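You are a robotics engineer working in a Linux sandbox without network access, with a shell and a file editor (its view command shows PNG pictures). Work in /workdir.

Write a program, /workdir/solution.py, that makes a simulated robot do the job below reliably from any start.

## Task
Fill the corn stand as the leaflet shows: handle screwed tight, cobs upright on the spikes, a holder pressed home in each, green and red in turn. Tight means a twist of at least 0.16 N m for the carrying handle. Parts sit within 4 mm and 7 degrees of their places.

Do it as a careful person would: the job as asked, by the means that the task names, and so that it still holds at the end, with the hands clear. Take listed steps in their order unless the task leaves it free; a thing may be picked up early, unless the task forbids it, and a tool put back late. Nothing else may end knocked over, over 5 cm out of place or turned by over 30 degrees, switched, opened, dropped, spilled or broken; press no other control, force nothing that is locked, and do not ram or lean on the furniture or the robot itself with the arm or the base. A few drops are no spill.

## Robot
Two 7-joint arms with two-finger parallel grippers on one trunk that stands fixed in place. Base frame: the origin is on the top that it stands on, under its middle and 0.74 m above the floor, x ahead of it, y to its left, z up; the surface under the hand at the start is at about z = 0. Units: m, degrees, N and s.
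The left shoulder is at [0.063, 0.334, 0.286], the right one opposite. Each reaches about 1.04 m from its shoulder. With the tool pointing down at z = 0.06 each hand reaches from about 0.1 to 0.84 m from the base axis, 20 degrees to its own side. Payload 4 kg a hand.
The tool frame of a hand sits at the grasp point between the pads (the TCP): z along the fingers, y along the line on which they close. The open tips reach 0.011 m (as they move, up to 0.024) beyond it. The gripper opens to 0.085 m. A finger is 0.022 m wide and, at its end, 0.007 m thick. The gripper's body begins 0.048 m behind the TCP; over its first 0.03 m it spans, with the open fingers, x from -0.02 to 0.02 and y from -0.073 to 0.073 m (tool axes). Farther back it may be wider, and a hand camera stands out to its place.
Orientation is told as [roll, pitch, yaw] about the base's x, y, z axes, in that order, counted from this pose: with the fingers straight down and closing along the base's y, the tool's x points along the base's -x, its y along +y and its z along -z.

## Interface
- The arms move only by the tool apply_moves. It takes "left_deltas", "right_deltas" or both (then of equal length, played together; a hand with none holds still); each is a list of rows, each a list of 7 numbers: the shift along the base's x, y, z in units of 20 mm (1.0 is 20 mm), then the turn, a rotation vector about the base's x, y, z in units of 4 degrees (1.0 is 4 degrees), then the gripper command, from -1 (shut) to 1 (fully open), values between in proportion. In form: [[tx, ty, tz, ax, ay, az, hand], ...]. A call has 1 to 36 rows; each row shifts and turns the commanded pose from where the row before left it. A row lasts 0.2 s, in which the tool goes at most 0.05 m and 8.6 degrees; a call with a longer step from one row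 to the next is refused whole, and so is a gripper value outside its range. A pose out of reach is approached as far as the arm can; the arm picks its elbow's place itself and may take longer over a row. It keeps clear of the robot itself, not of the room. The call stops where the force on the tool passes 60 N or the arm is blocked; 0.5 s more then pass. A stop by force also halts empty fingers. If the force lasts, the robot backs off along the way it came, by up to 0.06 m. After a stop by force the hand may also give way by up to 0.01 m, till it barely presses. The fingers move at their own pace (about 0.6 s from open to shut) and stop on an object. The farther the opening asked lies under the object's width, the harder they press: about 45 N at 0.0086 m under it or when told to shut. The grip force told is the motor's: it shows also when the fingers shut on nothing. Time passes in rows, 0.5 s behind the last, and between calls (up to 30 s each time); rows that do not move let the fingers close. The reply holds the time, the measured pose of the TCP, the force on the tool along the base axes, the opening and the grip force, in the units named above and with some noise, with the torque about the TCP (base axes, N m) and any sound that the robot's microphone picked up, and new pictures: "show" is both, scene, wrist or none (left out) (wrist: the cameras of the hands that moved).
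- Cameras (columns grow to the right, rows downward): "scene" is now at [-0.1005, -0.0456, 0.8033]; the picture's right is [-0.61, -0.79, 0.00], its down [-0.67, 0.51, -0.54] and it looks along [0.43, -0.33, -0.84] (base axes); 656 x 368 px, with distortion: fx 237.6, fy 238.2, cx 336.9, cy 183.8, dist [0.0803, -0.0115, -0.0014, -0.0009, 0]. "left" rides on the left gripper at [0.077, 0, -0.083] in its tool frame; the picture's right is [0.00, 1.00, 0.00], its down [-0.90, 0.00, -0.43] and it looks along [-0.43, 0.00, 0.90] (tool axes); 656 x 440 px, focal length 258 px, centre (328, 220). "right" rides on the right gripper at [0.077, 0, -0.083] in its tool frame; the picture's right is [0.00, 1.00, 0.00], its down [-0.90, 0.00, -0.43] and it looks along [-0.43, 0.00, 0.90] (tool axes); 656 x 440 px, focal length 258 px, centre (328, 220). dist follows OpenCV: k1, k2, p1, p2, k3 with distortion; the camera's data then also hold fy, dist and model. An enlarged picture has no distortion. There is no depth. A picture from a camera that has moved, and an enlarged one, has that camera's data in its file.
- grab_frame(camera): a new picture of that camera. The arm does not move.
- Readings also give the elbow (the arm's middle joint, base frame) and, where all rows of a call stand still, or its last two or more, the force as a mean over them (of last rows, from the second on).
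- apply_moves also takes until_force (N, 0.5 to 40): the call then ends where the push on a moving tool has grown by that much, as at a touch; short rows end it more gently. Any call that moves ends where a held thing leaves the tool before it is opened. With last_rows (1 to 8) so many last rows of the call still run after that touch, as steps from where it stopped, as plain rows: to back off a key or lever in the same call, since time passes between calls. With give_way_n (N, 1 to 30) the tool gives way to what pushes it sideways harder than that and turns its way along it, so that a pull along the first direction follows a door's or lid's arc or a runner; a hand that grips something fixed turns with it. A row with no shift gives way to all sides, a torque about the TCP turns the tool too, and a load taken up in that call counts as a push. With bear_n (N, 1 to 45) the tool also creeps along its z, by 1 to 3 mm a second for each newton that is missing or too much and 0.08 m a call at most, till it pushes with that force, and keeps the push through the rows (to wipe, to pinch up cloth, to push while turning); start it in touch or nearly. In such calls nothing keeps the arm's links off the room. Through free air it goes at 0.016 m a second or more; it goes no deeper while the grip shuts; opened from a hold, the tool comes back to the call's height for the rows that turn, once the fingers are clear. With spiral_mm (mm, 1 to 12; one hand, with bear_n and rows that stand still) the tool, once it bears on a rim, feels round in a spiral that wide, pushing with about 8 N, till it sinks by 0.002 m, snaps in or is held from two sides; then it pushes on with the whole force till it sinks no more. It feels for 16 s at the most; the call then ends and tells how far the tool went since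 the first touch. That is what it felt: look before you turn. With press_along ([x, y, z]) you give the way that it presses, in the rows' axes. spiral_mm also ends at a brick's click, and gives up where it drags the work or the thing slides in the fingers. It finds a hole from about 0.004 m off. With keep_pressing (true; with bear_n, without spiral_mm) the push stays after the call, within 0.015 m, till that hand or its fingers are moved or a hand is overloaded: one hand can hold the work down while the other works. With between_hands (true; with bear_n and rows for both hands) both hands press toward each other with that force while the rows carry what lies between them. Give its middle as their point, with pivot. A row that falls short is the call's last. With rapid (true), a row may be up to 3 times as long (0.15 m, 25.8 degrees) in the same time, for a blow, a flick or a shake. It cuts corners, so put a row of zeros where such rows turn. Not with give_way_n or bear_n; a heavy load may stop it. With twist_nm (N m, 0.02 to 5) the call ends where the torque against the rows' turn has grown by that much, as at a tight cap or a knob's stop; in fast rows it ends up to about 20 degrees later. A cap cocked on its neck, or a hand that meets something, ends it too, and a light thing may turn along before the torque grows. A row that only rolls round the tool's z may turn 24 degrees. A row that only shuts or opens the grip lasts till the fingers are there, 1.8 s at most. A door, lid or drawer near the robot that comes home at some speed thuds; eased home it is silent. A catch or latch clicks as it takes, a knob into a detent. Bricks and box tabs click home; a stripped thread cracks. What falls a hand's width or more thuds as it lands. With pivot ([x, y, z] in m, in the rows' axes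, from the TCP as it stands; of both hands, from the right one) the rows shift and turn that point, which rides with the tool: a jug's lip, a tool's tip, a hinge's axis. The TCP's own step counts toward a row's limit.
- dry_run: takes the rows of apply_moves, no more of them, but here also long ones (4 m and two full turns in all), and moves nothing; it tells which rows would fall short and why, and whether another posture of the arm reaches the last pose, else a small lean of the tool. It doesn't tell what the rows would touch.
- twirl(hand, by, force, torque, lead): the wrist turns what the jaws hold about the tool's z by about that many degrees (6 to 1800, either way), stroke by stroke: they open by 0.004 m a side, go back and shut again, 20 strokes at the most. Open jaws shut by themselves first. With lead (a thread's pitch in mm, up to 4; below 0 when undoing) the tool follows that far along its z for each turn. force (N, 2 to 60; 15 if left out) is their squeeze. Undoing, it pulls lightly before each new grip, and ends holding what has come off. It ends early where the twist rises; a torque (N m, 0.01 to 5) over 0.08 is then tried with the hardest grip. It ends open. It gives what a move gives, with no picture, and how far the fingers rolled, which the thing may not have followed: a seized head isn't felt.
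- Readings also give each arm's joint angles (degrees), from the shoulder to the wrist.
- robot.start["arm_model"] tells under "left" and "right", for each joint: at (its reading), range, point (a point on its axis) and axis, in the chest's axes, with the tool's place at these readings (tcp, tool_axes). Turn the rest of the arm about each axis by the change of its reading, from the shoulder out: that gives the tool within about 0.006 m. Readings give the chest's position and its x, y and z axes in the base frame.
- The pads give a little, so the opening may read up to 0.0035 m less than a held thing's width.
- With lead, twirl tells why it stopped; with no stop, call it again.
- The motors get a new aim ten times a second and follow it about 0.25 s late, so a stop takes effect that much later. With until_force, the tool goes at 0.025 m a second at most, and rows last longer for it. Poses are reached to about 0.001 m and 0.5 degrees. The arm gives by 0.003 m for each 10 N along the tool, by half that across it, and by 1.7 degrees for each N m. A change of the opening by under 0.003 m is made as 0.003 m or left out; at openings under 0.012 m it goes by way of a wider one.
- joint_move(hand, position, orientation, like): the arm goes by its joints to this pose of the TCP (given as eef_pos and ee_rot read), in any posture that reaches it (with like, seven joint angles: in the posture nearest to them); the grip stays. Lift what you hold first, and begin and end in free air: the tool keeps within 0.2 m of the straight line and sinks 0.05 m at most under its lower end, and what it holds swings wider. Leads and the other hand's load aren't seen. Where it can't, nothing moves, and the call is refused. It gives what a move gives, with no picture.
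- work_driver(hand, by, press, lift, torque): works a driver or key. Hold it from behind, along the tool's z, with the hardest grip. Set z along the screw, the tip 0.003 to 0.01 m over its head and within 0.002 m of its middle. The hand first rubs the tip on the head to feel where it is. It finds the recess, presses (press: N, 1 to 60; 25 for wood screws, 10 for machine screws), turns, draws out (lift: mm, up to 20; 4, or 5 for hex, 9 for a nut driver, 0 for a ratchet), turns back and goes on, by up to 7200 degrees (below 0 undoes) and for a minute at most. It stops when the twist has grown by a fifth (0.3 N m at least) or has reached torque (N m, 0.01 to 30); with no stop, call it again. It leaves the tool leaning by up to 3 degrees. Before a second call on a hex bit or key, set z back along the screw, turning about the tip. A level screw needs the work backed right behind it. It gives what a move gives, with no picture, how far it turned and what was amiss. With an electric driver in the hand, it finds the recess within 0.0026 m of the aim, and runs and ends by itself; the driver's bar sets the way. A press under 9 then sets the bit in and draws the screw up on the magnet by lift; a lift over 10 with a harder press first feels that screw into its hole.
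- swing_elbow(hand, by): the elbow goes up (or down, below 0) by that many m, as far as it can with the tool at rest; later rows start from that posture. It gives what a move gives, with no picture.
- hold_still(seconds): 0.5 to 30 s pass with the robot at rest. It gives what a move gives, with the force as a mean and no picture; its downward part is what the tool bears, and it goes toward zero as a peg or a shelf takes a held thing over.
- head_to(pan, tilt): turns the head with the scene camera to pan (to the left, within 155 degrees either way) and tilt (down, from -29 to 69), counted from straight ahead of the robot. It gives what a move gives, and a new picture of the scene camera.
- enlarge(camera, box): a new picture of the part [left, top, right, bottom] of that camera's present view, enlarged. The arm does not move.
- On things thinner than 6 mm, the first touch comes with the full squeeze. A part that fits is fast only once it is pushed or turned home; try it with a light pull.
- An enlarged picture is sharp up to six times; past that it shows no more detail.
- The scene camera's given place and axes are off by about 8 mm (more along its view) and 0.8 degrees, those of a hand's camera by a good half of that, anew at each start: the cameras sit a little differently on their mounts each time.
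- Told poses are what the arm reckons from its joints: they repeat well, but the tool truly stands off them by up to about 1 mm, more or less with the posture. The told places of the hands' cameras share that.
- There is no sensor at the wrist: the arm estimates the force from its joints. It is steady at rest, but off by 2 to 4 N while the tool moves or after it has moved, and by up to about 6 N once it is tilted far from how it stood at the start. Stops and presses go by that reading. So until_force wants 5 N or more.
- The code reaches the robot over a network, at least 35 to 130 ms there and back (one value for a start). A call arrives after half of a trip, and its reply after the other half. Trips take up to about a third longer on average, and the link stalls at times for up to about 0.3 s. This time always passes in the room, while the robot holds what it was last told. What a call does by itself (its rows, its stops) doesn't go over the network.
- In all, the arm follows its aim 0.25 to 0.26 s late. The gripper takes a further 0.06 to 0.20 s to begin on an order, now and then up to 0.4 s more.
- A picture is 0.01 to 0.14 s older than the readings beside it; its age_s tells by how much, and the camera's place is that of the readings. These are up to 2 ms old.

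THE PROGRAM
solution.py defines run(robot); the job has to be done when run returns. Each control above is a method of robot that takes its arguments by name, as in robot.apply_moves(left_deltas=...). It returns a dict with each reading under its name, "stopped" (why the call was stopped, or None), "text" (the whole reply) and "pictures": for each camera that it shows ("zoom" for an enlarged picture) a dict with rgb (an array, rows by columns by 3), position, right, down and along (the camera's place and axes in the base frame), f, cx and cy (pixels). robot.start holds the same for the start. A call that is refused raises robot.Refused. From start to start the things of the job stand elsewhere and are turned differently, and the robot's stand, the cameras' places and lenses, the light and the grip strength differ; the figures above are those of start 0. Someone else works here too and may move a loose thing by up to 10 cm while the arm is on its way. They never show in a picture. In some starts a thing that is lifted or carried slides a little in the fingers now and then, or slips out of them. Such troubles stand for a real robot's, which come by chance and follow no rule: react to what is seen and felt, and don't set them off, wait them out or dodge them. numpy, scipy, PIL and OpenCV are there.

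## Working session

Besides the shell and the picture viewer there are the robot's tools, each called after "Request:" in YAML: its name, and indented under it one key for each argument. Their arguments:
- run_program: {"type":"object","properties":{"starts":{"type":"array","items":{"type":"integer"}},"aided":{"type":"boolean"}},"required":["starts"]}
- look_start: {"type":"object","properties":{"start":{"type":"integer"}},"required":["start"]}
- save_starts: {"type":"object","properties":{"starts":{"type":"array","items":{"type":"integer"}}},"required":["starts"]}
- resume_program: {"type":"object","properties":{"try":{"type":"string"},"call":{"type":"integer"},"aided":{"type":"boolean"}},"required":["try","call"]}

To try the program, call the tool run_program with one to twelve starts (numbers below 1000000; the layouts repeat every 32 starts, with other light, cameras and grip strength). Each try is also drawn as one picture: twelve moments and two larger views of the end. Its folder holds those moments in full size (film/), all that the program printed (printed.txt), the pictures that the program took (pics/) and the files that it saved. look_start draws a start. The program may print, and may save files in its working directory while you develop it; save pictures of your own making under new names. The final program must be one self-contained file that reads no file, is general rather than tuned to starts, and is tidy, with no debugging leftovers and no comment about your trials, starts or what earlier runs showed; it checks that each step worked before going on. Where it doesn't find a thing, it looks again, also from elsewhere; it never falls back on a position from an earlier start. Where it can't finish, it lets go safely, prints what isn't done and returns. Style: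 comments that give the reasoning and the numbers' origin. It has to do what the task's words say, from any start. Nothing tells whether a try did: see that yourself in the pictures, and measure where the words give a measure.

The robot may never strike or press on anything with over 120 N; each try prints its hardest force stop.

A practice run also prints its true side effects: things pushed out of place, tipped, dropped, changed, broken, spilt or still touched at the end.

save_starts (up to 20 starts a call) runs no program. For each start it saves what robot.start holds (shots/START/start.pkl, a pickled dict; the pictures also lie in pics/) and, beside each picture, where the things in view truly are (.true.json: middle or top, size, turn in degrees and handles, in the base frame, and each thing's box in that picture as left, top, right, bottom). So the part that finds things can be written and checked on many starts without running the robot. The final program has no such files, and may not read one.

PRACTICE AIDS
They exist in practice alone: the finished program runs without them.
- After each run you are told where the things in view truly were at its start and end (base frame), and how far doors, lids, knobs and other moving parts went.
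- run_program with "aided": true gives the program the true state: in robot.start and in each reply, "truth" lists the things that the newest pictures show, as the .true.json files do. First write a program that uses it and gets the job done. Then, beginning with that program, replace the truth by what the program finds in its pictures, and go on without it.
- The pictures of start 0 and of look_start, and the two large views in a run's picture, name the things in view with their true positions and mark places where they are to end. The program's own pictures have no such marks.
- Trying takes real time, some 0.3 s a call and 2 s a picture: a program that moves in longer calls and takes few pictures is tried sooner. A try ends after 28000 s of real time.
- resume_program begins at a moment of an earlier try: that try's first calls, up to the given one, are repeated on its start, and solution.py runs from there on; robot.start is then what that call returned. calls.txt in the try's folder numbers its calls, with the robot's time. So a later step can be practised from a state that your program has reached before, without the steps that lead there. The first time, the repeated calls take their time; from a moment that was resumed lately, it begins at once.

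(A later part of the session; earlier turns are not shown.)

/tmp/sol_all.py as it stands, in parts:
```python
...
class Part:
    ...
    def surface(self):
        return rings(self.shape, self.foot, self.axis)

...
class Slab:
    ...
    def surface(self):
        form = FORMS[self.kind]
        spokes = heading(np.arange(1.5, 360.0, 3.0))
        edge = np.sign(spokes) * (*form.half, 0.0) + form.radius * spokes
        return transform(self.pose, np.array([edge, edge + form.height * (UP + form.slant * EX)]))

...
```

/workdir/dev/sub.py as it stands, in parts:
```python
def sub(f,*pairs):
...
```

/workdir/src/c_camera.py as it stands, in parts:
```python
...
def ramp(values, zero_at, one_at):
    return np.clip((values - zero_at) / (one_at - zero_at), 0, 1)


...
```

```bash
cd /workdir && cat src/c_camera.py src/d_room.py
```

```text
# ---------------------------------------------------------------------------------------------
# Pictures
# ---------------------------------------------------------------------------------------------
def ramp(values, zero_at, one_at):
    return np.clip((values - zero_at) / (one_at - zero_at), 0, 1)


def sample(image, pixels):
    """The image between its pixels, not-a-number outside it; pixels is (rows, columns, 2)."""
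    return cv2.remap(image, pixels.astype(np.float32), None, cv2.INTER_LINEAR,
                     borderValue=(np.nan,) * 3)


def paint(canvas, outlines, value=1):
    """Fill the hull of each two outlines in a row: the silhouette of the body they bound."""
    for pair in zip(outlines, outlines[1:]):
        corners = np.clip(np.vstack(pair), -1e4, 1e4).round().astype(np.int32)
        cv2.fillConvexPoly(canvas, cv2.convexHull(corners), value)
    return canvas


class Camera:
    """What is learnt about the hand camera at each start."""

    def __init__(self):
        self.mount = np.eye(4)      # from its told pose to its true one
        self.gains = np.ones(3)     # these undo its colour cast


class View:
    """A picture of the hand camera, with the tool's pose and opening at that time."""

    def __init__(self, camera, picture, tool, opening):
        self.camera, self.tool, self.opening = camera, tool, opening
        # The offset keeps the grain of black areas out of the colour ratios.
        self.raw = cv2.GaussianBlur(np.float32(picture["rgb"]), (0, 0), 0.6) + 8
        self.size = self.raw.shape[:2]
        self.focal = picture["f"]
        self.centre = np.array([picture["cx"], picture["cy"]]) - 0.5    # in array indices
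        axes = np.transpose([picture["right"], picture["down"], picture["along"]])
        self.told = make_pose(Rotation.from_matrix(axes).as_matrix(), picture["position"])

    @property
    def pose(self):
        return self.told @ self.camera.mount

    @property
    def eye(self):
        return self.pose[:3, 3]

    def project(self, points):
        local = (points - self.eye) @ self.pose[:3, :3]
        return self.centre + self.focal * local[..., :2] / np.maximum(local[..., 2:], 0.005)

    def rays(self, pixels):
        flat = (np.asarray(pixels) - self.centre) / self.focal
        return unit(flat @ self.pose[:3, :2].T + self.pose[:3, 2])

    def on_level(self, pixels, z):
        rays = self.rays(pixels)
        return self.eye + rays * ((z - self.eye[2]) / np.minimum(rays[..., 2:], -1e-3))

    def scale(self, point):
        """Pixels to the metre at a point."""
        return self.focal / np.maximum((point - self.eye) @ self.pose[:3, 2], 0.02)

    def mask(self, surfaces, grow):
        """The pixels within so many pixels of the silhouettes of these surfaces."""
        canvas = np.ones(self.size, np.uint8)
        for surface in surfaces:
            paint(canvas, self.project(surface), 0)
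        return cv2.distanceTransform(canvas, cv2.DIST_L2, 3) <= grow

    @cached_property
    def colour(self):
        """The picture without its colour cast, not-a-number where the hand is in the way."""
        solids = [transform(self.tool, solid_points(solid, 1.0)).reshape(2, -1, 3)
                  for solid in hand_solids(self.opening)[:13]]
        # Till its mount is known, the camera may see the fingers 5 degrees off.
        slack = 0.09 if np.array_equal(self.camera.mount, np.eye(4)) else 0.004
        colour = self.raw * np.float32(self.camera.gains)
        colour[self.mask(solids, slack * self.focal)] = np.nan
        return colour

    @cached_property
    def looks(self):
        """How much each pixel looks like each thing, 0 to 1.

        Hue and saturation are: table 33 and 0.4, block and knob 36 and 0.65, kernels 45 and
        0.7, core 45 and 0.35, paper and walls under 0.25. Glare changes the hue little.
        """
        red, green, blue = np.moveaxis(self.colour, 2, 0)
        saturation = 1 - blue / red
        hue = 60 * (green - blue) / np.maximum(red - blue, 1)
        timber = ramp(hue, 22, 28) * ramp(hue, 43, 39) * ramp(saturation, 0.22, 0.32)
        light = green / np.median(np.append(green[timber > 0.5], 120))
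        chroma = light * (red - blue) / green
        corn = ramp(hue, 38, 43) * ramp(hue, 62, 54) * ramp(saturation, 0.12, 0.3)
        looks = {
            "red": ramp((red - green) / (red + green), 0.2, 0.48),
            "green": ramp((green - np.maximum(red, blue)) / (red + green), -0.03, 0.22),
            "cob": corn * ramp(chroma, 0.15, 0.35),
            "pale": ramp(saturation, 0.75, 0.15),
            "dark": -np.log(light),
            "stand": ramp(np.log(light), 0.2, -1.2) * ramp(saturation, 0.75, 0.35),
            "tray": ramp(saturation, 0.08, -0.1) * ramp(light, 0.4, 0.6),
            "block": ramp(chroma, 0.3, 1.5) * ramp(hue, 24, 29),
            "leaflet": ramp(saturation, 0.45, 0.1) * ramp(light, 0.4, 1.4),
            # The steel shaft mirrors what is round it, so the handle is known by contrast alone.
            "handle": np.log(self.colour) / 0.25,
        }
        return {kind: np.float32(image) for kind, image in looks.items()}

    def forget(self):
        """Drop what was worked out with the camera's earlier data."""
        for name in ("colour", "looks"):
            vars(self).pop(name, None)


def outline(view, surface, count=72):
    """Evenly spaced points on a surface's silhouette, and its outward normals in the picture."""
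    pixels = view.project(surface)
    origin, zoom = pixels.min(axis=(0, 1)), 400 / np.ptp(pixels, axis=(0, 1)).max()
    canvas = paint(np.zeros((401, 401), np.uint8), (pixels - origin) * zoom)
    contour = cv2.findContours(canvas, cv2.RETR_EXTERNAL, cv2.CHAIN_APPROX_NONE)[0][0][:, 0]
    picks = np.linspace(0, len(contour), count, endpoint=False).astype(int)
    along = (np.roll(contour, -5, axis=0) - np.roll(contour, 5, axis=0))[picks]
    edge = contour[picks] / zoom + origin
    nearest = norm(edge[:, None] - pixels.reshape(-1, 2)).argmin(axis=1)
    ranges = norm(surface.reshape(-1, 3)[nearest] - view.eye)
    return view.eye + ranges[:, None] * view.rays(edge), unit(along[:, ::-1] * [-1.0, 1.0])


def edges(view, thing):
    """The edges to look for, as (look, surface, the step in that look that is usual there)."""
    def circle(radius, centre, axis):
        return rings([(radius, 0.0)] * 2, centre, axis, 72)

    if thing.kind == "stand":
        inside = circle(RIM_INSIDE, thing.middle + FORMS["stand"].height * UP, UP)
        return [("stand", thing.surface(), 0.5), ("stand", inside, 0.5)]
    if thing.kind == "block":
        return [("block", thing.surface()[[1, 1]], 0.4)]    # its top: the sides are in shade
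    if thing.kind == "cob" and thing.axis @ unit(view.eye - thing.top) > 0.45:
        return [("cob", thing.surface(), 0.8),
                ("pale", circle(CORE_RADIUS, thing.top, thing.axis), 0.25),
                ("dark", circle(0.003, thing.top - 0.002 * thing.axis, thing.axis), 0.4)]
    return [(thing.kind, thing.surface(), 0.8)]


def contrast(view, thing, motions, reach):
    """How well the edges match after each small motion (shift, spin about the middle).

    The picture is compared at reach inside and outside the edges. Hidden edges do not count,
    as long as a third shows. One strong edge can't make up for a missing one.
    """
    total = np.zeros(len(motions))
    if np.isnan(sample(view.raw, view.project(thing.middle)[None, None])).all():
        return total
    marks = edges(view, thing)
    for look, surface, usual in marks:
        points, normals = outline(view, surface)
        flow = motions[:, None, :3] + np.cross(motions[:, None, 3:], points - thing.middle)
        pixels = view.project(points + flow)
        across = normals * max(reach * view.scale(thing.middle), 1.5)
        step = sample(view.looks[look], pixels - across) - sample(view.looks[look], pixels + across)
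        if step.ndim == 3:
            step = np.tanh(norm(step))
        shown = np.maximum(np.isfinite(step).sum(axis=1), len(points) / 3)
        total += np.tanh(np.nansum(step, axis=1) / shown / usual) / len(marks)
    return total


def fit(views, thing, span, shifts=(EX, EY), spins=(), finest=0.0001):
    """Slide and turn a thing by up to span till its edges match the views best, coarse to fine."""
    size = norm(thing.surface() - thing.middle).max()
    basis = [(*shift, 0, 0, 0) for shift in shifts] + [(0, 0, 0, *spin / size) for spin in spins]
    grid = np.array(list(itertools.product(range(-3, 4), repeat=len(basis))))
    step = span / 3
    while True:
        motions = step * grid @ basis
        scores = np.mean([contrast(view, thing, motions, max(step, 0.0005)) for view in views], 0)
        # Of motions that match equally well, take the smallest.
        best = np.argmax(scores - 0.0005 * norm(grid))
        rotation = cv2.Rodrigues(motions[best, 3:])[0]
        shift = motions[best, :3] + thing.middle - rotation @ thing.middle
        thing = replace(thing.moved(make_pose(rotation, shift)), match=scores[best])
        step /= 2
        if step < finest:
            return thing


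def best_fit(views, guesses, span, **freedom):
    """Fit all guesses roughly and the best few of them finely."""
    def refined(thing, span, finest):
        spins = () if getattr(thing, "upright", thing.kind == "stand") else (UP,)
        return fit(views, thing, span, spins=spins, finest=finest, **freedom)

    rough = sorted((refined(guess, span, span / 7) for guess in guesses), key=lambda t: -t.match)
    return max((refined(thing, span / 3, 0.0001) for thing in rough[:3]), key=lambda t: t.match)


def mosaic(views, look, points):
    """The median of a look over the views that show each point of a grid."""
    layers = np.sort([sample(view.looks[look], view.project(points)) for view in views], axis=0)
    shown = np.isfinite(layers).sum(axis=0, keepdims=True)
    middle = np.take_along_axis(layers, np.concatenate([(shown - 1) // 2, shown // 2]), axis=0)
    return np.nan_to_num(middle.mean(axis=0))


# ---------------------------------------------------------------------------------------------
# What stands where
# ---------------------------------------------------------------------------------------------
CELL = 0.003        # the top within the arm's reach, as a grid of points
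GROUND = np.moveaxis(np.mgrid[-0.1:0.8:CELL, -1.3:0.45:CELL, 0:1], 0, -1)[:, :, 0]

# The least match by which a thing counts as seen: about half of what the real one gives.
LEAST_MATCH = {"handle": 0.45, "cob": 0.25, "green": 0.35, "red": 0.35,
               "stand": 0.15, "tray": 0.15, "block": 0.06, "leaflet": 0.1}


def blur(image, width):
    return cv2.GaussianBlur(image, (0, 0), width / CELL)


def peaks(image, least):
    """The ground points at which an image of the ground has a peak, the highest first."""
    found = (image == cv2.dilate(image, np.ones((11, 11)))) & (image > least)
    return GROUND[found][np.argsort(-image[found])]


def seen(thing):
    return thing.match > LEAST_MATCH[thing.kind]


class Room:
    """The map. A seat on the stand is named (kind of part, number of the spike)."""

    def __init__(self, shoulder):
        # The robot's own columns, with the berth that the arm gives them: two arms and the head.
        self.columns = [prism(shoulder, 0.34, 0.06), prism(shoulder * [1, -1, 1], 0.8, 0.1),
                        prism((-0.08, 0.0), 0.9, 0.08)]
        self.scenery = list(self.columns)
        self.slabs = {}
        self.loose = []
        self.filled = []

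    @property
    def stand(self):
        return self.slabs["stand"]

    def seated(self, seat):
        """The part as it is to end in a seat."""
        kind, spike = seat
        if kind == "handle":
            return Part(kind, at_height(self.stand.middle, THREAD_END), UP)
        foot = transform(self.stand.pose, SPIKE_RING * heading(45.0 * spike))
        return Part(kind, at_height(foot, PLATE_TOP + (kind != "cob") * COB_HEIGHT), UP)

    def floor(self, point):
        return max([FORMS[kind].floor for kind, slab in self.slabs.items() if slab.covers(point)],
                   default=0.0)

    def obstacles(self, part=None, seats=None):
        """All but this part as prisms, with these seats filled (or those that are by now)."""
        # A rim is of no account for a part that lies well inside it.
        prisms = [slab.prism(FORMS[kind].floor if part and slab.covers(part.middle) else None)
                  for kind, slab in self.slabs.items()]
        if "stand" in self.slabs:
            prisms += [prism(self.seated(("cob", k)).foot, SPIKE_TOP, 0.005) for k in range(8)]
            prisms += [self.seated(seat).prism() for seat in seats or self.filled]
        prisms += [other.prism() for other in self.loose if other is not part]
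        return np.array(self.scenery + prisms)

    def showing(self, views, point):
        """The views in which neither the hand nor the scenery hides a point."""
        def shows(view):
            if np.isnan(sample(view.colour, view.project(point)[None, None])).any():
                return False
            return prism_distance(self.scenery, np.linspace(point, view.eye, 60)).min() > -0.012
        return [view for view in views if shows(view)]

    def map_scenery(self, views):
        """Find the two leaflets, the wall behind them and the wall on the right."""
        pale = mosaic(views, "leaflet", GROUND)
        # A leaflet's foot is a long edge across the top, with the paper on its far side.
        strip = cv2.blur(pale, (round(2 * FORMS["leaflet"].half[1] / CELL), 15))
        feet = (np.roll(strip, -8, axis=0) - np.roll(strip, 8, axis=0)) * (GROUND[..., 0] > 0.3)
        guesses = [Slab("leaflet", make_pose(np.eye(3), foot)) for foot in peaks(feet, 0.1)[:12]]
        self.scenery = list(self.columns)
        for nearest in (True, False):
            if not guesses:
                break
            leaflet = best_fit(views, guesses, 0.06)
            back = leaflet.middle + 0.2 * leaflet.pose[:3, 0]
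            self.scenery.append(prism(back, 0.28, 0.0, (0.2, 0.22), bearing(leaflet.pose[:3, 0]),
                                      FORMS["leaflet"].slant))
            if nearest:
                # A leaflet is 0.2 m deep with its prop, so the wall can be no nearer than that.
                self.scenery.append(prism(back + EX, 2.0, half=(1.0, 3.0)))
            guesses = [guess for guess in guesses if guess.middle[1] > leaflet.middle[1] + 0.42]
        columns = mosaic(views, "pale", GROUND[30:230, :230]).mean(axis=0)
        edge = np.argmax(np.convolve(columns, [-1] * 8 + [1] * 8, "valid")) + 8
        self.scenery.append(prism(GROUND[0, edge] - EY, 2.0, 0.01, (3.0, 1.0)))

    def find_slab(self, views, kind):
        """Search the whole top for the stand, the tray or the block."""
        look = mosaic(views, kind, GROUND + FORMS[kind].height * UP)
        patches = blur(look, 0.05) - 0.7 * blur(look, 0.12)
        spots = [spot for spot in peaks(patches, 0.02) if self.showing(views, spot)][:3]
        fits = [best_fit(self.showing(views, spot),
                         [Slab(kind, make_pose(turn(UP, yaw), spot))
                          for yaw in ([0] if kind == "stand" else range(0, 180, 30))], 0.04)
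                for spot in spots]
        return max(filter(seen, fits), key=lambda slab: slab.match, default=None)

    def align_stand(self, views, stand):
        """Turn the stand till its spikes, or what tops them, agree with the views."""
        angles = np.arange(0.0, 360.0, 0.25)
        ring = transform(stand.pose, SPIKE_RING * heading(angles))[None]

        def marks(view, kind):
            if kind == "spike":
                band = ring + unit(ring - stand.middle) * np.arange(-3, 4)[:, None, None] * 0.0005
                return np.tanh(3 * glint(view, band + SPIKE_TOP * UP).max(axis=0))
            if kind == "cob":
                motions = np.pad(ring[0] - stand.middle, ((0, 0), (0, 3)))
                return contrast(view, resting(kind, stand.middle, PLATE_TOP), motions, 0.001)
            tops = view.project(ring + (PLATE_TOP + COB_HEIGHT + BELLY[kind]) * UP)
            return 0.3 * np.nan_to_num(sample(view.looks[kind], tops)[0])

        kinds = {spike: "spike" for spike in range(8)}
        kinds.update({spike: kind for kind, spike in self.filled if kind != "handle"})
        mark = {kind: np.mean([marks(v, kind) for v in views], axis=0) for kind in set(kinds.values())}
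        # Of turns that look alike, the smallest keeps the spikes' numbers.
        score = sum(np.roll(mark[kind], -spike * len(angles) // 8) for spike, kind in kinds.items())
        best = np.argmax(score - np.abs(wrap(angles)) / 200)
        return replace(stand, pose=stand.pose @ make_pose(turn(UP, angles[best]), np.zeros(3)))

    def hints(self, view, kind, upright):
        """Pixels that may show such a part, and how far over its floor that spot is."""
        height = BELLY[kind] if upright else SHAPES[kind][0][0]
        if kind == "cob" and upright:
            height = COB_HEIGHT
        pixels = view.project(GROUND + height * UP)

        def look(name, width):
            return blur(np.nan_to_num(sample(view.looks[name], pixels)), width)

        if kind == "handle":
            spots = peaks(look("pale", 0.03) - look("pale", 0.009), 0.12)
        elif kind == "cob" and upright:
            spots = peaks((look("pale", 0.006) - look("pale", 0.011)) * look("cob", 0.01) ** 2, 0.01)
        else:
            spots = peaks(look(kind, 0.7 * SHAPES[kind][0][0]), 0.3)
        return view.project(spots + height * UP), height

    def find_parts(self, views, kind, known=(), near=None, attitudes=(True, False)):
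        """The parts of a kind besides the known ones, all over the top or only near a point."""
        found = []
        for upright, view in itertools.product(attitudes, views):
            pixels, height = self.hints(view, kind, upright)
            for pixel in pixels:
                taken = view.mask([part.surface() for part in (*known, *found)], 3)
                if sample(np.float32(taken), pixel[None, None]).item() != 0:
                    continue
                guesses = self.guesses(view, pixel, kind, height, upright)
                spot = guesses[0].foot + BELLY[kind] * guesses[0].axis
                showing = self.showing(views, spot)
                if view not in showing or (near is not None and norm((spot - near)[:2]) > 0.05):
                    continue
                part = best_fit(showing, guesses, 0.012)
                if seen(part) and all(norm(part.middle - other.middle) > 1.4 * part.radius
                                      for other in (*known, *found)):
                    found.append(part)
        return sorted(found, key=lambda part: -part.match)

    def guesses(self, view, pixel, kind, height, upright):
        """The ways in which a part may rest where a pixel shows it."""
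        floor = self.floor(view.on_level(pixel, height + 0.012))
        spot = view.on_level(pixel, height + floor)
        if upright:
            return [resting(kind, spot, floor)]
        directions = {"handle": range(0, 360, 15), "cob": range(0, 180, 30)}
        guesses = [resting(kind, spot, floor, d) for d in directions.get(kind, range(0, 360, 45))]
        # A holder can also stand, with its pin in one of the block's holes.
        top = FORMS["block"].floor
        spot = view.on_level(pixel, top + BELLY[kind])
        if kind in COLOURS and self.floor(spot) == top:
            guesses.append(resting(kind, spot, top))
        return guesses


def glint(view, points):
    """How much each point of a grid shines out of its surroundings, as a spike's flat tip does."""
    size = 0.0008 * view.scale(points.mean(axis=(0, 1)))
    near, wide = (cv2.GaussianBlur(view.colour[..., 1], (0, 0), k * size) for k in (0.8, 2.0))
    return np.nan_to_num(sample(np.log(near / wide), view.project(points)))


def calibrate(views, stand):
    """Find the camera's mount, with the stand's place, from where several views show the spikes.

    Gives the mount, the stand and the typical miss that is left (m).
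    """
    tips = SPIKE_RING * heading(np.arange(8) * 45.0) + SPIKE_TOP * UP
    hub = FORMS["stand"].height * UP
    patch = np.moveaxis(np.mgrid[-0.005:0.005:0.0001, -0.005:0.005:0.0001, 0:1], 0, -1)[:, :, 0]
    sightings = []
    for view in views:
        # The rim takes up most of a view's error, which leaves each tip close to its place.
        local = fit([view], stand, 0.03, shifts=(EX, EY, UP))
        found = [(transform(local.pose, hub), hub)] * int(seen(local))
        for tip in tips if view.scale(stand.middle) > 1000 else ():
            points = transform(local.pose, tip) + patch
            shine = glint(view, points)
            if shine.max() > 0.1:
                weights = np.maximum(shine - 0.7 * shine.max(), 0).ravel()
                found.append((np.average(points.reshape(-1, 3), axis=0, weights=weights), tip))
        sightings += [(view.told, unit(point - view.eye) @ view.pose[:3, :3], target)
                      for point, target in found]
    if len(sightings) < 24:
        raise Trouble("the spikes don't show")
    told, rays, targets = map(np.array, zip(*sightings))

    def unpack(x):
        return (make_pose(cv2.Rodrigues(x[3:6])[0], x[:3]),
                stand.pose @ make_pose(turn(UP, x[8]), [x[6], x[7], 0.0]))

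    def misses(x):
        mount, pose = unpack(x)
        eyes = told @ mount
        return np.cross(transform(pose, targets) - eyes[:, :3, 3],
                        np.einsum("nij,nj->ni", eyes[:, :3, :3], rays))

    # A sighting is good to 0.3 mm; the mount is said to be off by some 5 mm and half a degree.
    spread = np.repeat([0.005, 0.008], 3)
    x = least_squares(lambda x: np.append(misses(x) / 0.0003, x[:6] / spread), np.zeros(9),
                      loss="soft_l1", x_scale="jac").x
    mount, pose = unpack(x)
    return mount, replace(stand, pose=pose), np.median(norm(misses(x)))
```

```bash
cd /workdir && cat src/e_plan.py dev/collect2.py
```

```text
# ---------------------------------------------------------------------------------------------
# Planning
# ---------------------------------------------------------------------------------------------
RISE = 0.09         # the hand comes and goes straight from this high: a cob then clears the others
SKIM = 0.002        # the least height of a fingertip over the floor; poses are good to 1 mm
WIDTH = {"handle": 0.0314, "cob": 0.044, "green": 0.0156, "red": 0.0156}

# A pose in which the hand works, with its opening, how much it is disliked, and the joint angles
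# at RISE over it.
Stop = namedtuple("Stop", "pose opening cost posture", defaults=[None])


def pinch(rotation, point, width, inset, edge=0.0):
    """The pose that has a point between the pads: inset behind the tips, edge along the tool's x."""
    return make_pose(rotation, point - rotation @ [edge, 0.0, tip_reach(width) - inset])


def over_floor(pose, floor, width, opening):
    """The pose, raised till the fingertips clear the floor all the way from open to shut."""
    corners = np.array([(x, side * (gap / 2 + 0.007), tip_reach(gap)) for x in (-PAD_HALF, PAD_HALF)
                        for side in (-1, 1) for gap in (width, opening)])
    return shifted(pose, max(floor + SKIM - transform(pose, corners)[:, 2].min(), 0.0) * UP)


def lying_grasp(part, rotation, opening):
    """The pose that takes a lying part across its body."""
    width = WIDTH[part.kind]
    if part.kind in COLOURS:
        # A corner of the pads goes 6 mm past the axis, and their edge stays 7 mm from the foot:
        # pads that caught the wider flange would let the holder swivel.
        along = rotation[:, 2] @ part.axis
        down = unit(rotation[:, 2] - along * part.axis)
        square = rotation[:, 2] @ down
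        corner = 0.007 + (2 * PAD_HALF * square if along < 0 else 0.0137 * along / square)
        pose = pinch(rotation, part.foot + corner * part.axis + 0.006 * down, width, 0.0,
                     np.sign(rotation[:, 0] @ down) * PAD_HALF)
    else:
        height = 0.05 if part.kind == "cob" else BELLY["handle"]
        pose = pinch(rotation, part.foot + height * part.axis, width, 0.012)
    return over_floor(pose, part.foot[2] - part.shape[0][0], width, opening)


def seating_grasps(part):
    """The grasps from which a part can be set down upright."""
    width = WIDTH[part.kind]
    opening = width + 0.016
    if not part.upright:
        # What the hand does not lean here, it must lean at the seat; 30 degrees suits both.
        return [Stop(lying_grasp(part, leaning(bearing(part.axis), -lean), opening), opening,
                     abs(lean - 30) / 20) for lean in range(10, 51, 5)]
    # The pads cover the part's top end. Only a hand straight over the handle can screw it in.
    height, inset, leans = {
        "handle": (BELLY["handle"], 0.019, [0]),
        "cob": (0.053, 0.015, [0, 20, -20, 35, -35, 50]),
    }.get(part.kind, (0.023, 0.011, [0, 20, 40]))
    point = part.foot + height * part.axis
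    return [Stop(pinch(leaning(side, lean), point, width, inset), opening, abs(lean - 2) / 15)
            for lean in leans for side in range(0, 360, 15)]


def shifting_grasps(part):
    """The grasps that are only good for laying a lying part down elsewhere.

    Wedged against something, it may leave room for the fingers only aslant or end to end.
    """
    width, direction = WIDTH[part.kind], bearing(part.axis)
    opening = 2 * part.radius + 0.007
    grasps = [Stop(lying_grasp(part, turn(heading(direction), roll) @ leaning(direction + side, lean),
                               opening), opening, abs(lean) / 30 + abs(roll) / 5)
              for side in (0, 180) for lean in range(-45, 46, 15) for roll in (-10, 0, 10)]
    ends = rings(part.shape, part.foot, part.axis).reshape(-1, 3)
    for skew, lean in itertools.product(range(0, 360, 15), (0, -20, 20, -35, 35)):
        if abs(wrap(skew, 180)) in (15, 30, 45, 90):
            rotation = leaning(direction + skew, lean)
            across = (np.vstack([ends, part.nose]) - part.middle) @ rotation[:, 1]
            middle = part.middle + rotation[:, 1] * (across.max() + across.min()) / 2
            opening = np.ptp(across) + 0.008
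            pose = over_floor(pinch(rotation, middle, width, 0.015), part.foot[2] - part.shape[0][0],
                              opening - 0.012 if skew % 90 == 0 else width, min(opening, FULLY_OPEN))
            grasps += [Stop(pose, opening, 4 + abs(lean) / 15)] * int(opening < FULLY_OPEN)
    return grasps


def setting(held, foot, side):
    """The pose that has the held part upright at a place, with the camera toward a bearing."""
    rotation = leaning(side, np.degrees(np.arctan2(held.axis[0], -held.axis[2])))
    return make_pose(rotation, foot - rotation @ held.foot)


class Planner:
    """Chooses grasps, postures and ways that the arm reaches and that keep off the room."""

    def __init__(self, kinematics, room):
        self.kinematics, self.room = kinematics, room
        self.failures = 0       # of the step in hand; they make the choice stray from the best

    def clearance(self, obstacles, q, opening, held=None):
        """The least gap between the obstacles and the hand, what it holds and the forearm."""
        pose, elbow, wrist = self.kinematics.forward(q)
        spine = np.linspace(pose[:3, 3], wrist, 8)
        gap = prism_distance(obstacles, np.linspace(wrist, elbow, 6)).min() - 0.07
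        local = hand_points(round(opening * 1000))
        if held:
            local = np.vstack([local, held.points()])
            spine = np.vstack([spine, transform(pose, held.nose)])
        points = transform(pose, local)
        near = obstacles[prism_distance(obstacles, spine).min(axis=1) < 0.14]
        gaps = prism_distance(near, points).min(axis=0, initial=0.04)
        # The fingertips may skim the table. The rest needs a berth that grows with its distance
        # from them, as errors of angle do.
        distance = norm(local - 0.02 * UP)
        gaps = np.minimum(gaps, points[:, 2] + 0.01) - 0.04 * np.maximum(distance - 0.03, 0)
        return min(gap, gaps.min())

    def usable(self, stop, obstacles, rise=RISE):
        """The stop in each posture that reaches it from above, dearer if it is tight or cramped."""
        for q in self.kinematics.postures(stop.pose):
            above = self.kinematics.continued(q, shifted(stop.pose, rise * UP))
            # With the wrist nearly straight, the tool can't follow a line.
            if above is None or min(abs(q[5]), abs(above[5])) < 10 or q[5] * above[5] < 0:
                continue
            gap = min(self.clearance(obstacles, at, stop.opening) for at in (q, above))
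            if gap > 0.0005:
                spare = np.min([(at - self.kinematics.low, self.kinematics.high - at)
                                for at in (q, above)])
                cost = stop.cost + 6 * ramp(gap, 0.010, 0.0) ** 2 + ramp(spare, 10, 0)
                yield stop._replace(cost=cost, posture=above)

    def best(self, stops, joints):
        """The cheapest stop, counting the way to it, or None."""
        chance = np.random.default_rng(self.failures)
        priced = [stop._replace(cost=stop.cost + np.abs(stop.posture - joints).max() / 120
                                + max(self.failures - 1, 0) * chance.random()) for stop in stops]
        return min(priced, key=lambda stop: stop.cost, default=None)

    def choose(self, stops, obstacles, joints, rise=RISE):
        return self.best([way for stop in stops for way in self.usable(stop, obstacles, rise)], joints)

    def set_down(self, held, foot, joints, obstacles):
        """How to set a held part upright at a place and let go of it, or None."""
        stops = [Stop(setting(held, foot, side), WIDTH[held.kind] + 0.010, 0.0)
                 for side in range(0, 360, 10)]
        return self.choose(stops, obstacles, joints)

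    def take(self, part, foot, joints, seats=None):
        """How to take a part so that it can be set upright at a place, or None."""
        obstacles = self.room.obstacles(part, seats)
        endings, options = {}, []
        for grasp in seating_grasps(part):
            for stop in self.usable(grasp, obstacles):
                held = part.moved(np.linalg.inv(stop.pose))
                lean = round(held.axis[0], 2)
                if lean not in endings:
                    endings[lean] = self.set_down(held, foot, joints, obstacles)
                if endings[lean]:
                    options.append(stop._replace(cost=stop.cost + endings[lean].cost))
        return self.best(options, joints)

    def viewpoint(self, point, joints, held, sides=range(0, 360, 30), slant=0.0, distance=0.36):
        """Where to look down on a point, so that it shows well above the fingers, or None."""
        stops = []
        for side, extra in itertools.product(sides, (0, 10, -10, 20, -20, 30)):
            rotation = leaning(side, slant + extra + 10)
            eye = point - distance * leaning(side, slant + extra)[:, 2]
            stops.append(Stop(make_pose(rotation, eye - rotation @ CAMERA_AT), FULLY_OPEN,
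                              abs(extra) / 10))
        obstacles = self.room.obstacles()
        ways = [way for stop in stops for way in self.usable(stop, obstacles, 0.0)
                if self.clearance(obstacles, way.posture, FULLY_OPEN, held) > 0.015]
        return self.best(ways, joints)

    def route(self, start, goal, opening, held):
        """Postures that lead from one to the other clear of the room: direct, or by higher ones."""
        def raised(q, height):
            above = self.kinematics.continued(q, shifted(self.kinematics.forward(q)[0], height * UP))
            return [] if above is None else [above]

        def hanging(q):
            return [np.array([q[0], 8.0, 0.0, 92.0, 0.0, 80.0, q[6]])]      # tool down, 0.34 m up

        obstacles = self.room.obstacles()
        ends = [self.clearance(obstacles, q, opening, held) - 0.003 for q in (start, goal)]
        leaving, arriving = ([[], raised(q, 0.07), raised(q, 0.15), raised(q, 0.1) + hanging(q)]
                             for q in (start, goal))
        ways = [[start, *a, *b, *c[::-1], goal]
                for a, b, c in itertools.product(leaving, ([], hanging((start + goal) / 2)), arriving)]
        for way in sorted(ways, key=lambda w: (np.abs(np.diff(w, axis=0)).max(axis=1) + 10).sum()):
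            path = np.vstack([np.linspace(a, b, int(np.abs(b - a).max() / 3) + 2)
                              for a, b in zip(way, way[1:])])
            if all(self.clearance(obstacles, q, opening, held) > min(0.02, *ends) for q in path):
                return [q for a, b in zip(way, way[1:]) for q in self.legs(a, b)]
        raise Trouble("no clear way for the arm")

    def legs(self, start, goal):
        """Halve a move by the joints till it neither bulges nor sags more than the robot allows."""
        track = np.array([self.kinematics.forward(q)[0][:3, 3] for q in np.linspace(start, goal, 9)])
        bulge = norm(track - np.linspace(track[0], track[-1], 9)).max()
        if bulge < 0.12 and track[:, 2].min() > track[[0, -1], 2].min() - 0.025:
            return [goal]
        return self.legs(start, (start + goal) / 2) + self.legs((start + goal) / 2, goal)


class Job:
    def __init__(self, robot):
        self.robot=robot; self.arm=Arm(robot,'right'); self.kin=Kinematics(robot.start)
        self.room=Room(self.kin.shoulder); self.planner=Planner(self.kin,self.room); self.camera=Camera(); self.held=None
        self.first=View(self.camera,robot.start['pictures']['right'],self.arm.pose,self.arm.opening); self.log=[]
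    def look(self,points=None,tag=''):
        if points is None:
            r=self.robot.grab_frame(camera='right'); pic=r['pictures']['right']
        else:
            px=self.first.project(transform(self.first.tool@np.linalg.inv(self.arm.pose),points.reshape(-1,3)))
            box=np.clip([px.min(0)-12,px.max(0)+12],0,self.first.size[::-1]).astype(int).ravel().tolist()
            r=self.robot.enlarge(camera='right',box=box); pic=r['pictures']['zoom']
        self.log.append(dict(tag=tag,tool=self.arm.pose,opening=self.arm.opening,truth=r.get('truth')))
        return View(self.camera,pic,self.arm.pose,self.arm.opening)
    def travel(self,pose,q):
        way=self.planner.route(self.arm.joints,q,self.arm.opening,self.held)
        for k,p in enumerate(way):
            st=self.arm.swing(pose if k==len(way)-1 else self.kin.forward(p)[0],p)
            if st: print('STOP',st)
def run(robot):
    import pickle,traceback
    J=Job(robot)
    try: go(J,robot)
    except Exception: traceback.print_exc(limit=-2)
    pickle.dump(J.log,open('log.pkl','wb')); pickle.dump([l['truth'] for l in J.log],open('truth.pkl','wb'))
def go(J,robot):
    arm=J.arm; kin=J.kin; R=J.room
    left=Arm(robot,'left')
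    base=kin.shoulder*[1,-1,0]
    left.line(make_pose(left.aim[:3,:3],at_height(left.aim[:3,3],0.38)),0.045)
    sw=20-bearing(left.aim[:3,3]-base)
    left.line(make_pose(turn(UP,sw)@left.aim[:3,:3],base+0.36*heading(20)+0.38*UP),0.045)
    out=arm.aim[:3,3]-kin.shoulder
    arm.line(make_pose(arm.aim[:3,:3],at_height(kin.shoulder+0.36*heading(bearing(out)),0.40)),0.045)
    V=[]
    L=[(50,10),(20,25),(-10,10),(-40,25),(-65,10),(-90,25)]
    if bearing(out)<-30: L=L[::-1]
    for az,lean in L:
        Ro=leaning(az,lean); cam=at_height(kin.shoulder+0.46*heading(az),0.5); P=make_pose(Ro,cam-Ro@CAMERA_AT)
        q=min(kin.postures(P),key=lambda q:abs(q[4])+abs(q[6])); arm.swing(P,q); V.append(J.look(tag='survey'))
    G=GROUND[50:270:3,130:330:3]
    L=np.log([sample(v.colour,v.project(G)) for v in V]).reshape(-1,3); J.camera.gains=np.exp([.19,0,-.29]-np.nanmedian(L-L[:,1:2],0))
    for v in V: v.forget()
    R.map_scenery(V)
    for k in('stand','tray','block'): R.slabs[k]=R.find_slab(V,k)
    g=[resting('handle',transform(R.slabs['block'].pose,d*PEG_OFFSET*EX),.024) for d in(1,-1)]
    h=max([best_fit(R.showing(V,x.top) or V,[x],.012) for x in g],key=lambda p:p.match); R.loose=[h]
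    az=bearing(R.stand.middle-kin.shoulder); c=R.stand.middle
    for side,slant,dist in((-120,15,.33),(-60,-15,.34),(0,0,.36),(0,25,.36),(60,-15,.34),(120,15,.33)):
        st=J.planner.viewpoint(c,arm.joints,None,[az+side+d for d in(0,-15,15)],slant,dist)
        if st is None: print('none',side); continue
        J.travel(st.pose,st.posture); J.look(R.stand.surface(),'stand')
    st=J.planner.take(h,R.seated(('handle',0)).foot,arm.joints); J.travel(shifted(st.pose,RISE*UP),st.posture)
    J.look(np.array([h.surface()+d*.02 for d in(EX,EY,-EX,-EY)]),'handle')
    print('t',arm.reading['t'])
```

```bash
cd /workdir && cat dev/lib.py dev/sub.py dev/t_cal.py dev/t_s2.py dev/t_survey.py
```

```text
import sys,glob,pickle,json,time; sys.path.insert(0,'/workdir/dev')
from ut import load,mont
import numpy as np
np.set_printoptions(precision=4,suppress=True,linewidth=170)
_src=''.join(open(f).read() for f in sorted(glob.glob('/workdir/src/*.py')))
open('/tmp/sol_all.py','w').write(_src); sys.path.insert(0,'/tmp')
from sol_all import *
_a=np.radians(25.46)
CAM=make_pose(np.array([[0,1,0],[-np.cos(_a),0,-np.sin(_a)],[-np.sin(_a),0,np.cos(_a)]]).T,[0.0772,0.0004,-0.0832])
def view(f,opening=0.085,cam=None):
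    c=load(f); v=View(cam or Camera(),c,np.eye(4),opening); v.tool=v.told@np.linalg.inv(CAM); v.rgb=c['rgb']; return v
SV=[0,1,3,4,5,8,11,12,13,17,19,30]
def survey(s,run='012'):
    cam=Camera()
    V=[view(f,cam=cam) for f in sorted(glob.glob(f'/workdir/runs/{run}_start{s}/pics/*_right.png'))[1:7]]
    G=np.dstack([*np.meshgrid(np.arange(-.05,.6,.01),np.arange(-.9,-.3,.01),indexing='ij')]); G=np.dstack([G,0*G[...,0]])
    L=np.log([sample(v.colour,v.project(G)) for v in V]).reshape(-1,3); w=np.nanmedian(L-L[:,1:2],0)
    cam.gains=np.exp([.19,0,-.29]-w)
    for v in V: v.forget()
    return V
def truth(s,run='012'):
    d=[]
    for T in pickle.load(open(f'/workdir/runs/{run}_start{s}/truth.pkl','rb')):
        for t in T or []:
            if not any(u['name']==t['name'] and norm(np.array(u.get('centre',u.get('top')))-t.get('centre',t.get('top')))<.005 for u in d): d.append(t)
    return d
def sub(f,*pairs):
    f='/workdir/src/'+f if '/' not in f else f
    s=open(f).read()
    for a,b in pairs:
        if isinstance(a,tuple):
            i=s.index(a[0]); j=s.index(a[1],i) if a[1] else len(s); s=s[:i]+b+s[j:]
        else:
            assert s.count(a)==1,(s.count(a),a)
            s=s.replace(a,b)
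    open(f,'w').write(s)
from t_survey import *
SC=[32,34,37,38,39,40,41,46,47,62]
def allviews(s,run,cam):
    L=pickle.load(open(f'/workdir/runs/{run}_start{s}/log.pkl','rb'))
    fs=[f for f in sorted(glob.glob(f'/workdir/runs/{run}_start{s}/pics/*.png'),key=lambda f:int(f.split('/')[-1].split('_')[0])) if '/000_' not in f]
    out=[]
    for l,f in zip(L,fs):
        v=view(f,l['opening'],cam); v.tool=l['tool']; v.tag=l['tag']; v.truth=l['truth']; v.log=l; v.file=f; out.append(v)
    return out
if __name__=='__main__':
  ims=[];C={}
  for s in SC:
    V=survey(s,'013'); cam=V[0].camera; A=allviews(s,'013',cam); T=truth(s,'013'); Z=[v for v in A if v.tag=='stand']
    R=Room(np.array([.06,-.33,.286])); R.map_scenery(V); st=R.find_slab(V,'stand')
    l=R.align_stand(Z[:1],fit(Z[:1],st,.03,shifts=(EX,EY,UP))); st.pose=make_pose(l.pose[:3,:3],st.middle); yaw=bearing(l.pose[:3,0])
    Z=Z[:2]+Z[-3:]; W=Z+R.showing(V,st.middle)
    M,st2,res=calibrate(W,st); cam.mount=M
    for v in A+V: v.forget()
    M,st2,res2=calibrate(W,st2); cam.mount=M
    t=[t for t in T if t['name']=='corn stand'][0]
    print(s,(M[:3,3]*1000).round(1),Rotation.from_matrix(M[:3,:3]).as_rotvec(degrees=True).round(2),'res %.2f %.2f'%(res*1000,res2*1000),((st2.middle-t['centre'])[:2]*1000).round(1),round(yaw,1),round(bearing(st2.pose[:3,0]),1),t['yaw'],'rim',[round(norm(fit([v],st2,.005).middle-st2.middle)*1000,1).item() for v in Z],round(fit(Z[:1],st2,.005).match,2))
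    C[s]=(cam.mount,cam.gains,st2.pose)
  pickle.dump(C,open('cal013.pkl','wb'))
from t_cal import *
C=pickle.load(open('cal013.pkl','rb')); ims=[]
for s in map(int,sys.argv[1:]):
    cam=Camera(); cam.mount,cam.gains,P=C[s]; A=allviews(s,'013',cam); V=A[:6]; T=truth(s,'013'); R=Room(np.array([.06,-.33,.286]))
    R.map_scenery(V); print(s,end='')
    for k in('stand','tray','block'):
        R.slabs[k]=b=R.find_slab(V,k); print(' ',k,b.middle[:2] if k=='block' else '',round(bearing(b.pose[:3,0])),round(b.match,2),end='')

    g=[resting('handle',transform(R.slabs['block'].pose,d*PEG_OFFSET*EX),.024) for d in(1,-1)]
    h=best_fit(R.showing(V,R.slabs['block'].middle),g,.012); h2=fit(A[-1:],h,.01); print('   handle %.2f'%h.match,err(h,T)*1000,'%.2f'%h2.match,err(h2,T)*1000)
    for k in('cob','green','red'):
        F=R.find_parts(V,k,attitudes=(k=='cob',))
        print('  ',k,' '.join('%.2f/%d%s'%(p.match,norm(err(p,T))*1000,'u'*int(p.upright and k!='cob')) for p in F),end='')
    print(); ims.append(draw(A[-1],[h2]))
mont(ims,3,'/tmp/a%s.png'%sys.argv[1],1200)
from lib import *
NM={'handle':'carrying handle','cob':'corn cob','green':'green corn holder','red':'red corn holder'}
def err(p,T):
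    c=(p.top+p.nose)/2
    d=min((c-t['centre'] for t in T if t['name']==NM[p.kind]),key=norm); return d
def draw(v,things,z=1):
    im=cv2.resize(v.rgb,None,fx=z,fy=z,interpolation=cv2.INTER_CUBIC)
    for t in things:
        if (t.middle-v.eye)@v.pose[:3,2]<.03: continue
        for _,sf,_ in edges(v,t):
            p=(v.project(outline(v,sf)[0])+.5)*z-.5
            for q in p: cv2.circle(im,tuple(np.clip(q*8,-9999,99999).round().astype(int).tolist()),4,(0,255,255),-1,cv2.LINE_AA,3)
    return im
if __name__=='__main__':
  ims=[]
  for s in map(int,sys.argv[1:]):
    V=survey(s); T=truth(s); R=Room(np.array([.06,-.33,.286])); t=time.time()
    R.map_scenery(V); print(s,'scen',[p[[0,1,3]].round(3).tolist() for p in R.scenery[3:]],round(time.time()-t,1))
    for k in('stand','tray','block'):
        R.slabs[k]=b=R.find_slab(V,k); print('  ',k,b.middle[:2],round(bearing(b.pose[:3,0])),round(b.match,2),round(time.time()-t,1),end='')
    print()
    P=[]
    g=[resting('handle',transform(R.slabs['block'].pose,d*PEG_OFFSET*EX),.024) for d in(1,-1)]
    hs=[best_fit(R.showing(V,x.top) or V,[x],.012) for x in g]; print('   handle',[(round(h.match,2),int(norm(err(h,T))*1000)) for h in hs]); P+=hs
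    for k in('cob','green','red'):
        F=R.find_parts(V,k,attitudes=(k=='cob',)); P+=F
        print('  ',k,' '.join('%.2f/%d%s'%(p.match,norm(err(p,T))*1000,'u'*int(p.upright and k!='cob')) for p in F),round(time.time()-t,1))
    ims.append(draw(V[2],P+list(R.slabs.values())))
  mont(ims,2,'/tmp/a%s.png'%sys.argv[1])
```

```bash
cd /workdir/dev && python - <<'E'
from sub import sub
sub('c_camera.py',('''"block": ramp(chroma, 0.3, 1.5) * ramp(hue, 24, 29),''','''"block": timber * ramp(saturation, 0.35, 0.8) * ramp(hue, 27, 31) * ramp(light, 0.1, 0.4),'''),
('''    if thing.kind == "block":
        return [("block", thing.surface()[[1, 1]], 0.4)]    # its top: the sides are in shade
''',''))
sub('d_room.py',(('LEAST_MATCH = {','\n\n\ndef blur'),'''LEAST_MATCH = {"handle": 0.45, "cob": 0.38, "green": 0.45, "red": 0.45,
               "stand": 0.15, "tray": 0.15, "block": 0.06, "leaflet": 0.1}'''))
E
(python t_s2.py 32 34 37 38 39 > /tmp/o1 &  python t_s2.py 40 41 46 47 62 > /tmp/o2; wait; cat /tmp/o1 /tmp/o2)
```

```text
32  stand  0 0.7  tray  2 0.57  block [ 0.316  -0.6121] 1 0.18   handle 0.75 [ 1.3267  0.0352 -0.5   ] 0.58 [ 1.0142  2.7436 -0.5   ]
   cob 0.76/1 0.73/0 0.72/0 0.72/1 0.70/1 0.68/0 0.58/0 0.42/0   green 0.78/2 0.74/1 0.73/0 0.73/1   red 0.76/2 0.74/106 0.71/0 0.60/1
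34  stand  0 0.71  tray  1 0.75  block [ 0.3161 -0.6128] 1 0.22   handle 0.79 [ 0.1079 -0.2088 -0.5   ] 0.61 [ 0.4204 -0.313  -0.5   ]
   cob 0.79/0 0.79/0 0.78/0 0.78/0 0.77/1 0.75/1 0.74/0 0.71/1 0.50/226   green 0.76/0 0.76/2 0.74/1 0.73/1   red 0.76/355 0.75/1 0.74/1 0.70/2
37  stand  0 0.74  tray  -9 0.65  block [ 0.2677 -0.8631] -180 0.24   handle 0.80 [-0.1673  0.7996 -0.5   ] 0.71 [ 0.3536  0.6955 -0.5   ]
   cob 0.86/1 0.84/0 0.82/1 0.82/1 0.80/0 0.76/1 0.75/0 0.72/0 0.40/257   green 0.79/2 0.79/1 0.77/1 0.50/2   red 0.79/0 0.78/1 0.77/1 0.62/1
38  stand  0 0.75  tray  180 0.67  block [ 0.3173 -0.8139] 0 0.23   handle 0.78 [-0.056   0.5922 -0.5   ] 0.63 [ 0.569   0.3838 -0.5   ]
   cob 0.77/0 0.75/0 0.74/1 0.74/0 0.72/1 0.71/0 0.70/0 0.68/0   green 0.79/0 0.77/0 0.76/0 0.68/2   red 0.78/1 0.78/1 0.77/1 0.75/1
39  stand  0 0.75  tray  -2 0.64  block [ 0.3186 -0.8137] 0 0.24   handle 0.80 [ 1.2206  0.4065 -0.5   ] 0.69 [ 1.0122  0.4065 -0.5   ]
   cob 0.76/1 0.76/2 0.74/2 0.73/1 0.69/0 0.66/0 0.64/1 0.57/0   green 0.78/1 0.75/1 0.74/0 0.57/1   red 0.77/322 0.76/179 0.75/0 0.73/0
40  stand  0 0.64  tray  0 0.68  block [ 0.2643 -0.6136] 0 0.23   handle 0.80 [ 0.9443  1.0095 -0.5   ] 0.48 [ 3.1318 -7.2197 -0.5   ]
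   cob 0.76/1 0.74/2 0.72/2 0.66/1 0.59/1 0.55/1 0.53/0 0.50/1   green 0.74/0 0.71/1 0.65/0 0.59/1u   red 0.76/3 0.75/1 0.74/0 0.74/2
41  stand  0 0.76  tray  1 0.67  block [ 0.3107 -0.7983] 177 0.24   handle 0.80 [ 0.2429  0.6604 -0.5   ] 0.69 [-0.3821 -0.0688 -0.5   ]
   cob 0.85/1 0.81/1 0.75/2 0.74/0 0.72/1 0.71/2 0.69/0 0.69/2   green 0.80/0 0.79/2 0.78/3 0.75/1   red 0.81/335 0.77/2 0.73/1 0.70/95
46  stand  0 0.71  tray  0 0.66  block [0.3847 0.4237] 0 0.23   handle 0.00 [  91.721  1230.3665   -0.5   ] 0.00 [  91.721  1230.3665   -0.5   ]
   cob 0.69/0 0.69/1 0.68/0 0.68/1 0.64/1 0.60/2 0.58/1 0.52/0   green 0.76/2 0.74/1 0.68/0 0.60/1   red 0.78/1 0.76/0 0.74/2 0.64/334
47  stand  0 0.54  tray  -5 0.69  block [ 0.3159 -0.6132] -179 0.2   handle 0.80 [ 0.8859  0.3267 -0.5   ] 0.60 [ 0.6775  0.8476 -0.5   ]
   cob 0.78/0 0.77/0 0.72/0 0.71/0 0.71/0 0.71/0 0.65/1 0.49/238 0.47/0   green 0.76/1 0.74/0 0.71/2 0.68/0   red 0.77/0 0.74/2 0.72/1 0.67/1
62  stand  0 0.75  tray  3 0.72  block [ 0.3149 -0.6148] 180 0.23   handle 0.80 [-0.0558 -0.6069 -0.5   ] 0.64 [-0.16    0.0181 -0.5   ]
   cob 0.83/1 0.81/1 0.81/0 0.80/1 0.79/1 0.76/1 0.71/1 0.66/1 0.54/230   green 0.78/1 0.78/1 0.77/0 0.77/1   red 0.82/0 0.78/1 0.78/1u 0.62/1
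```

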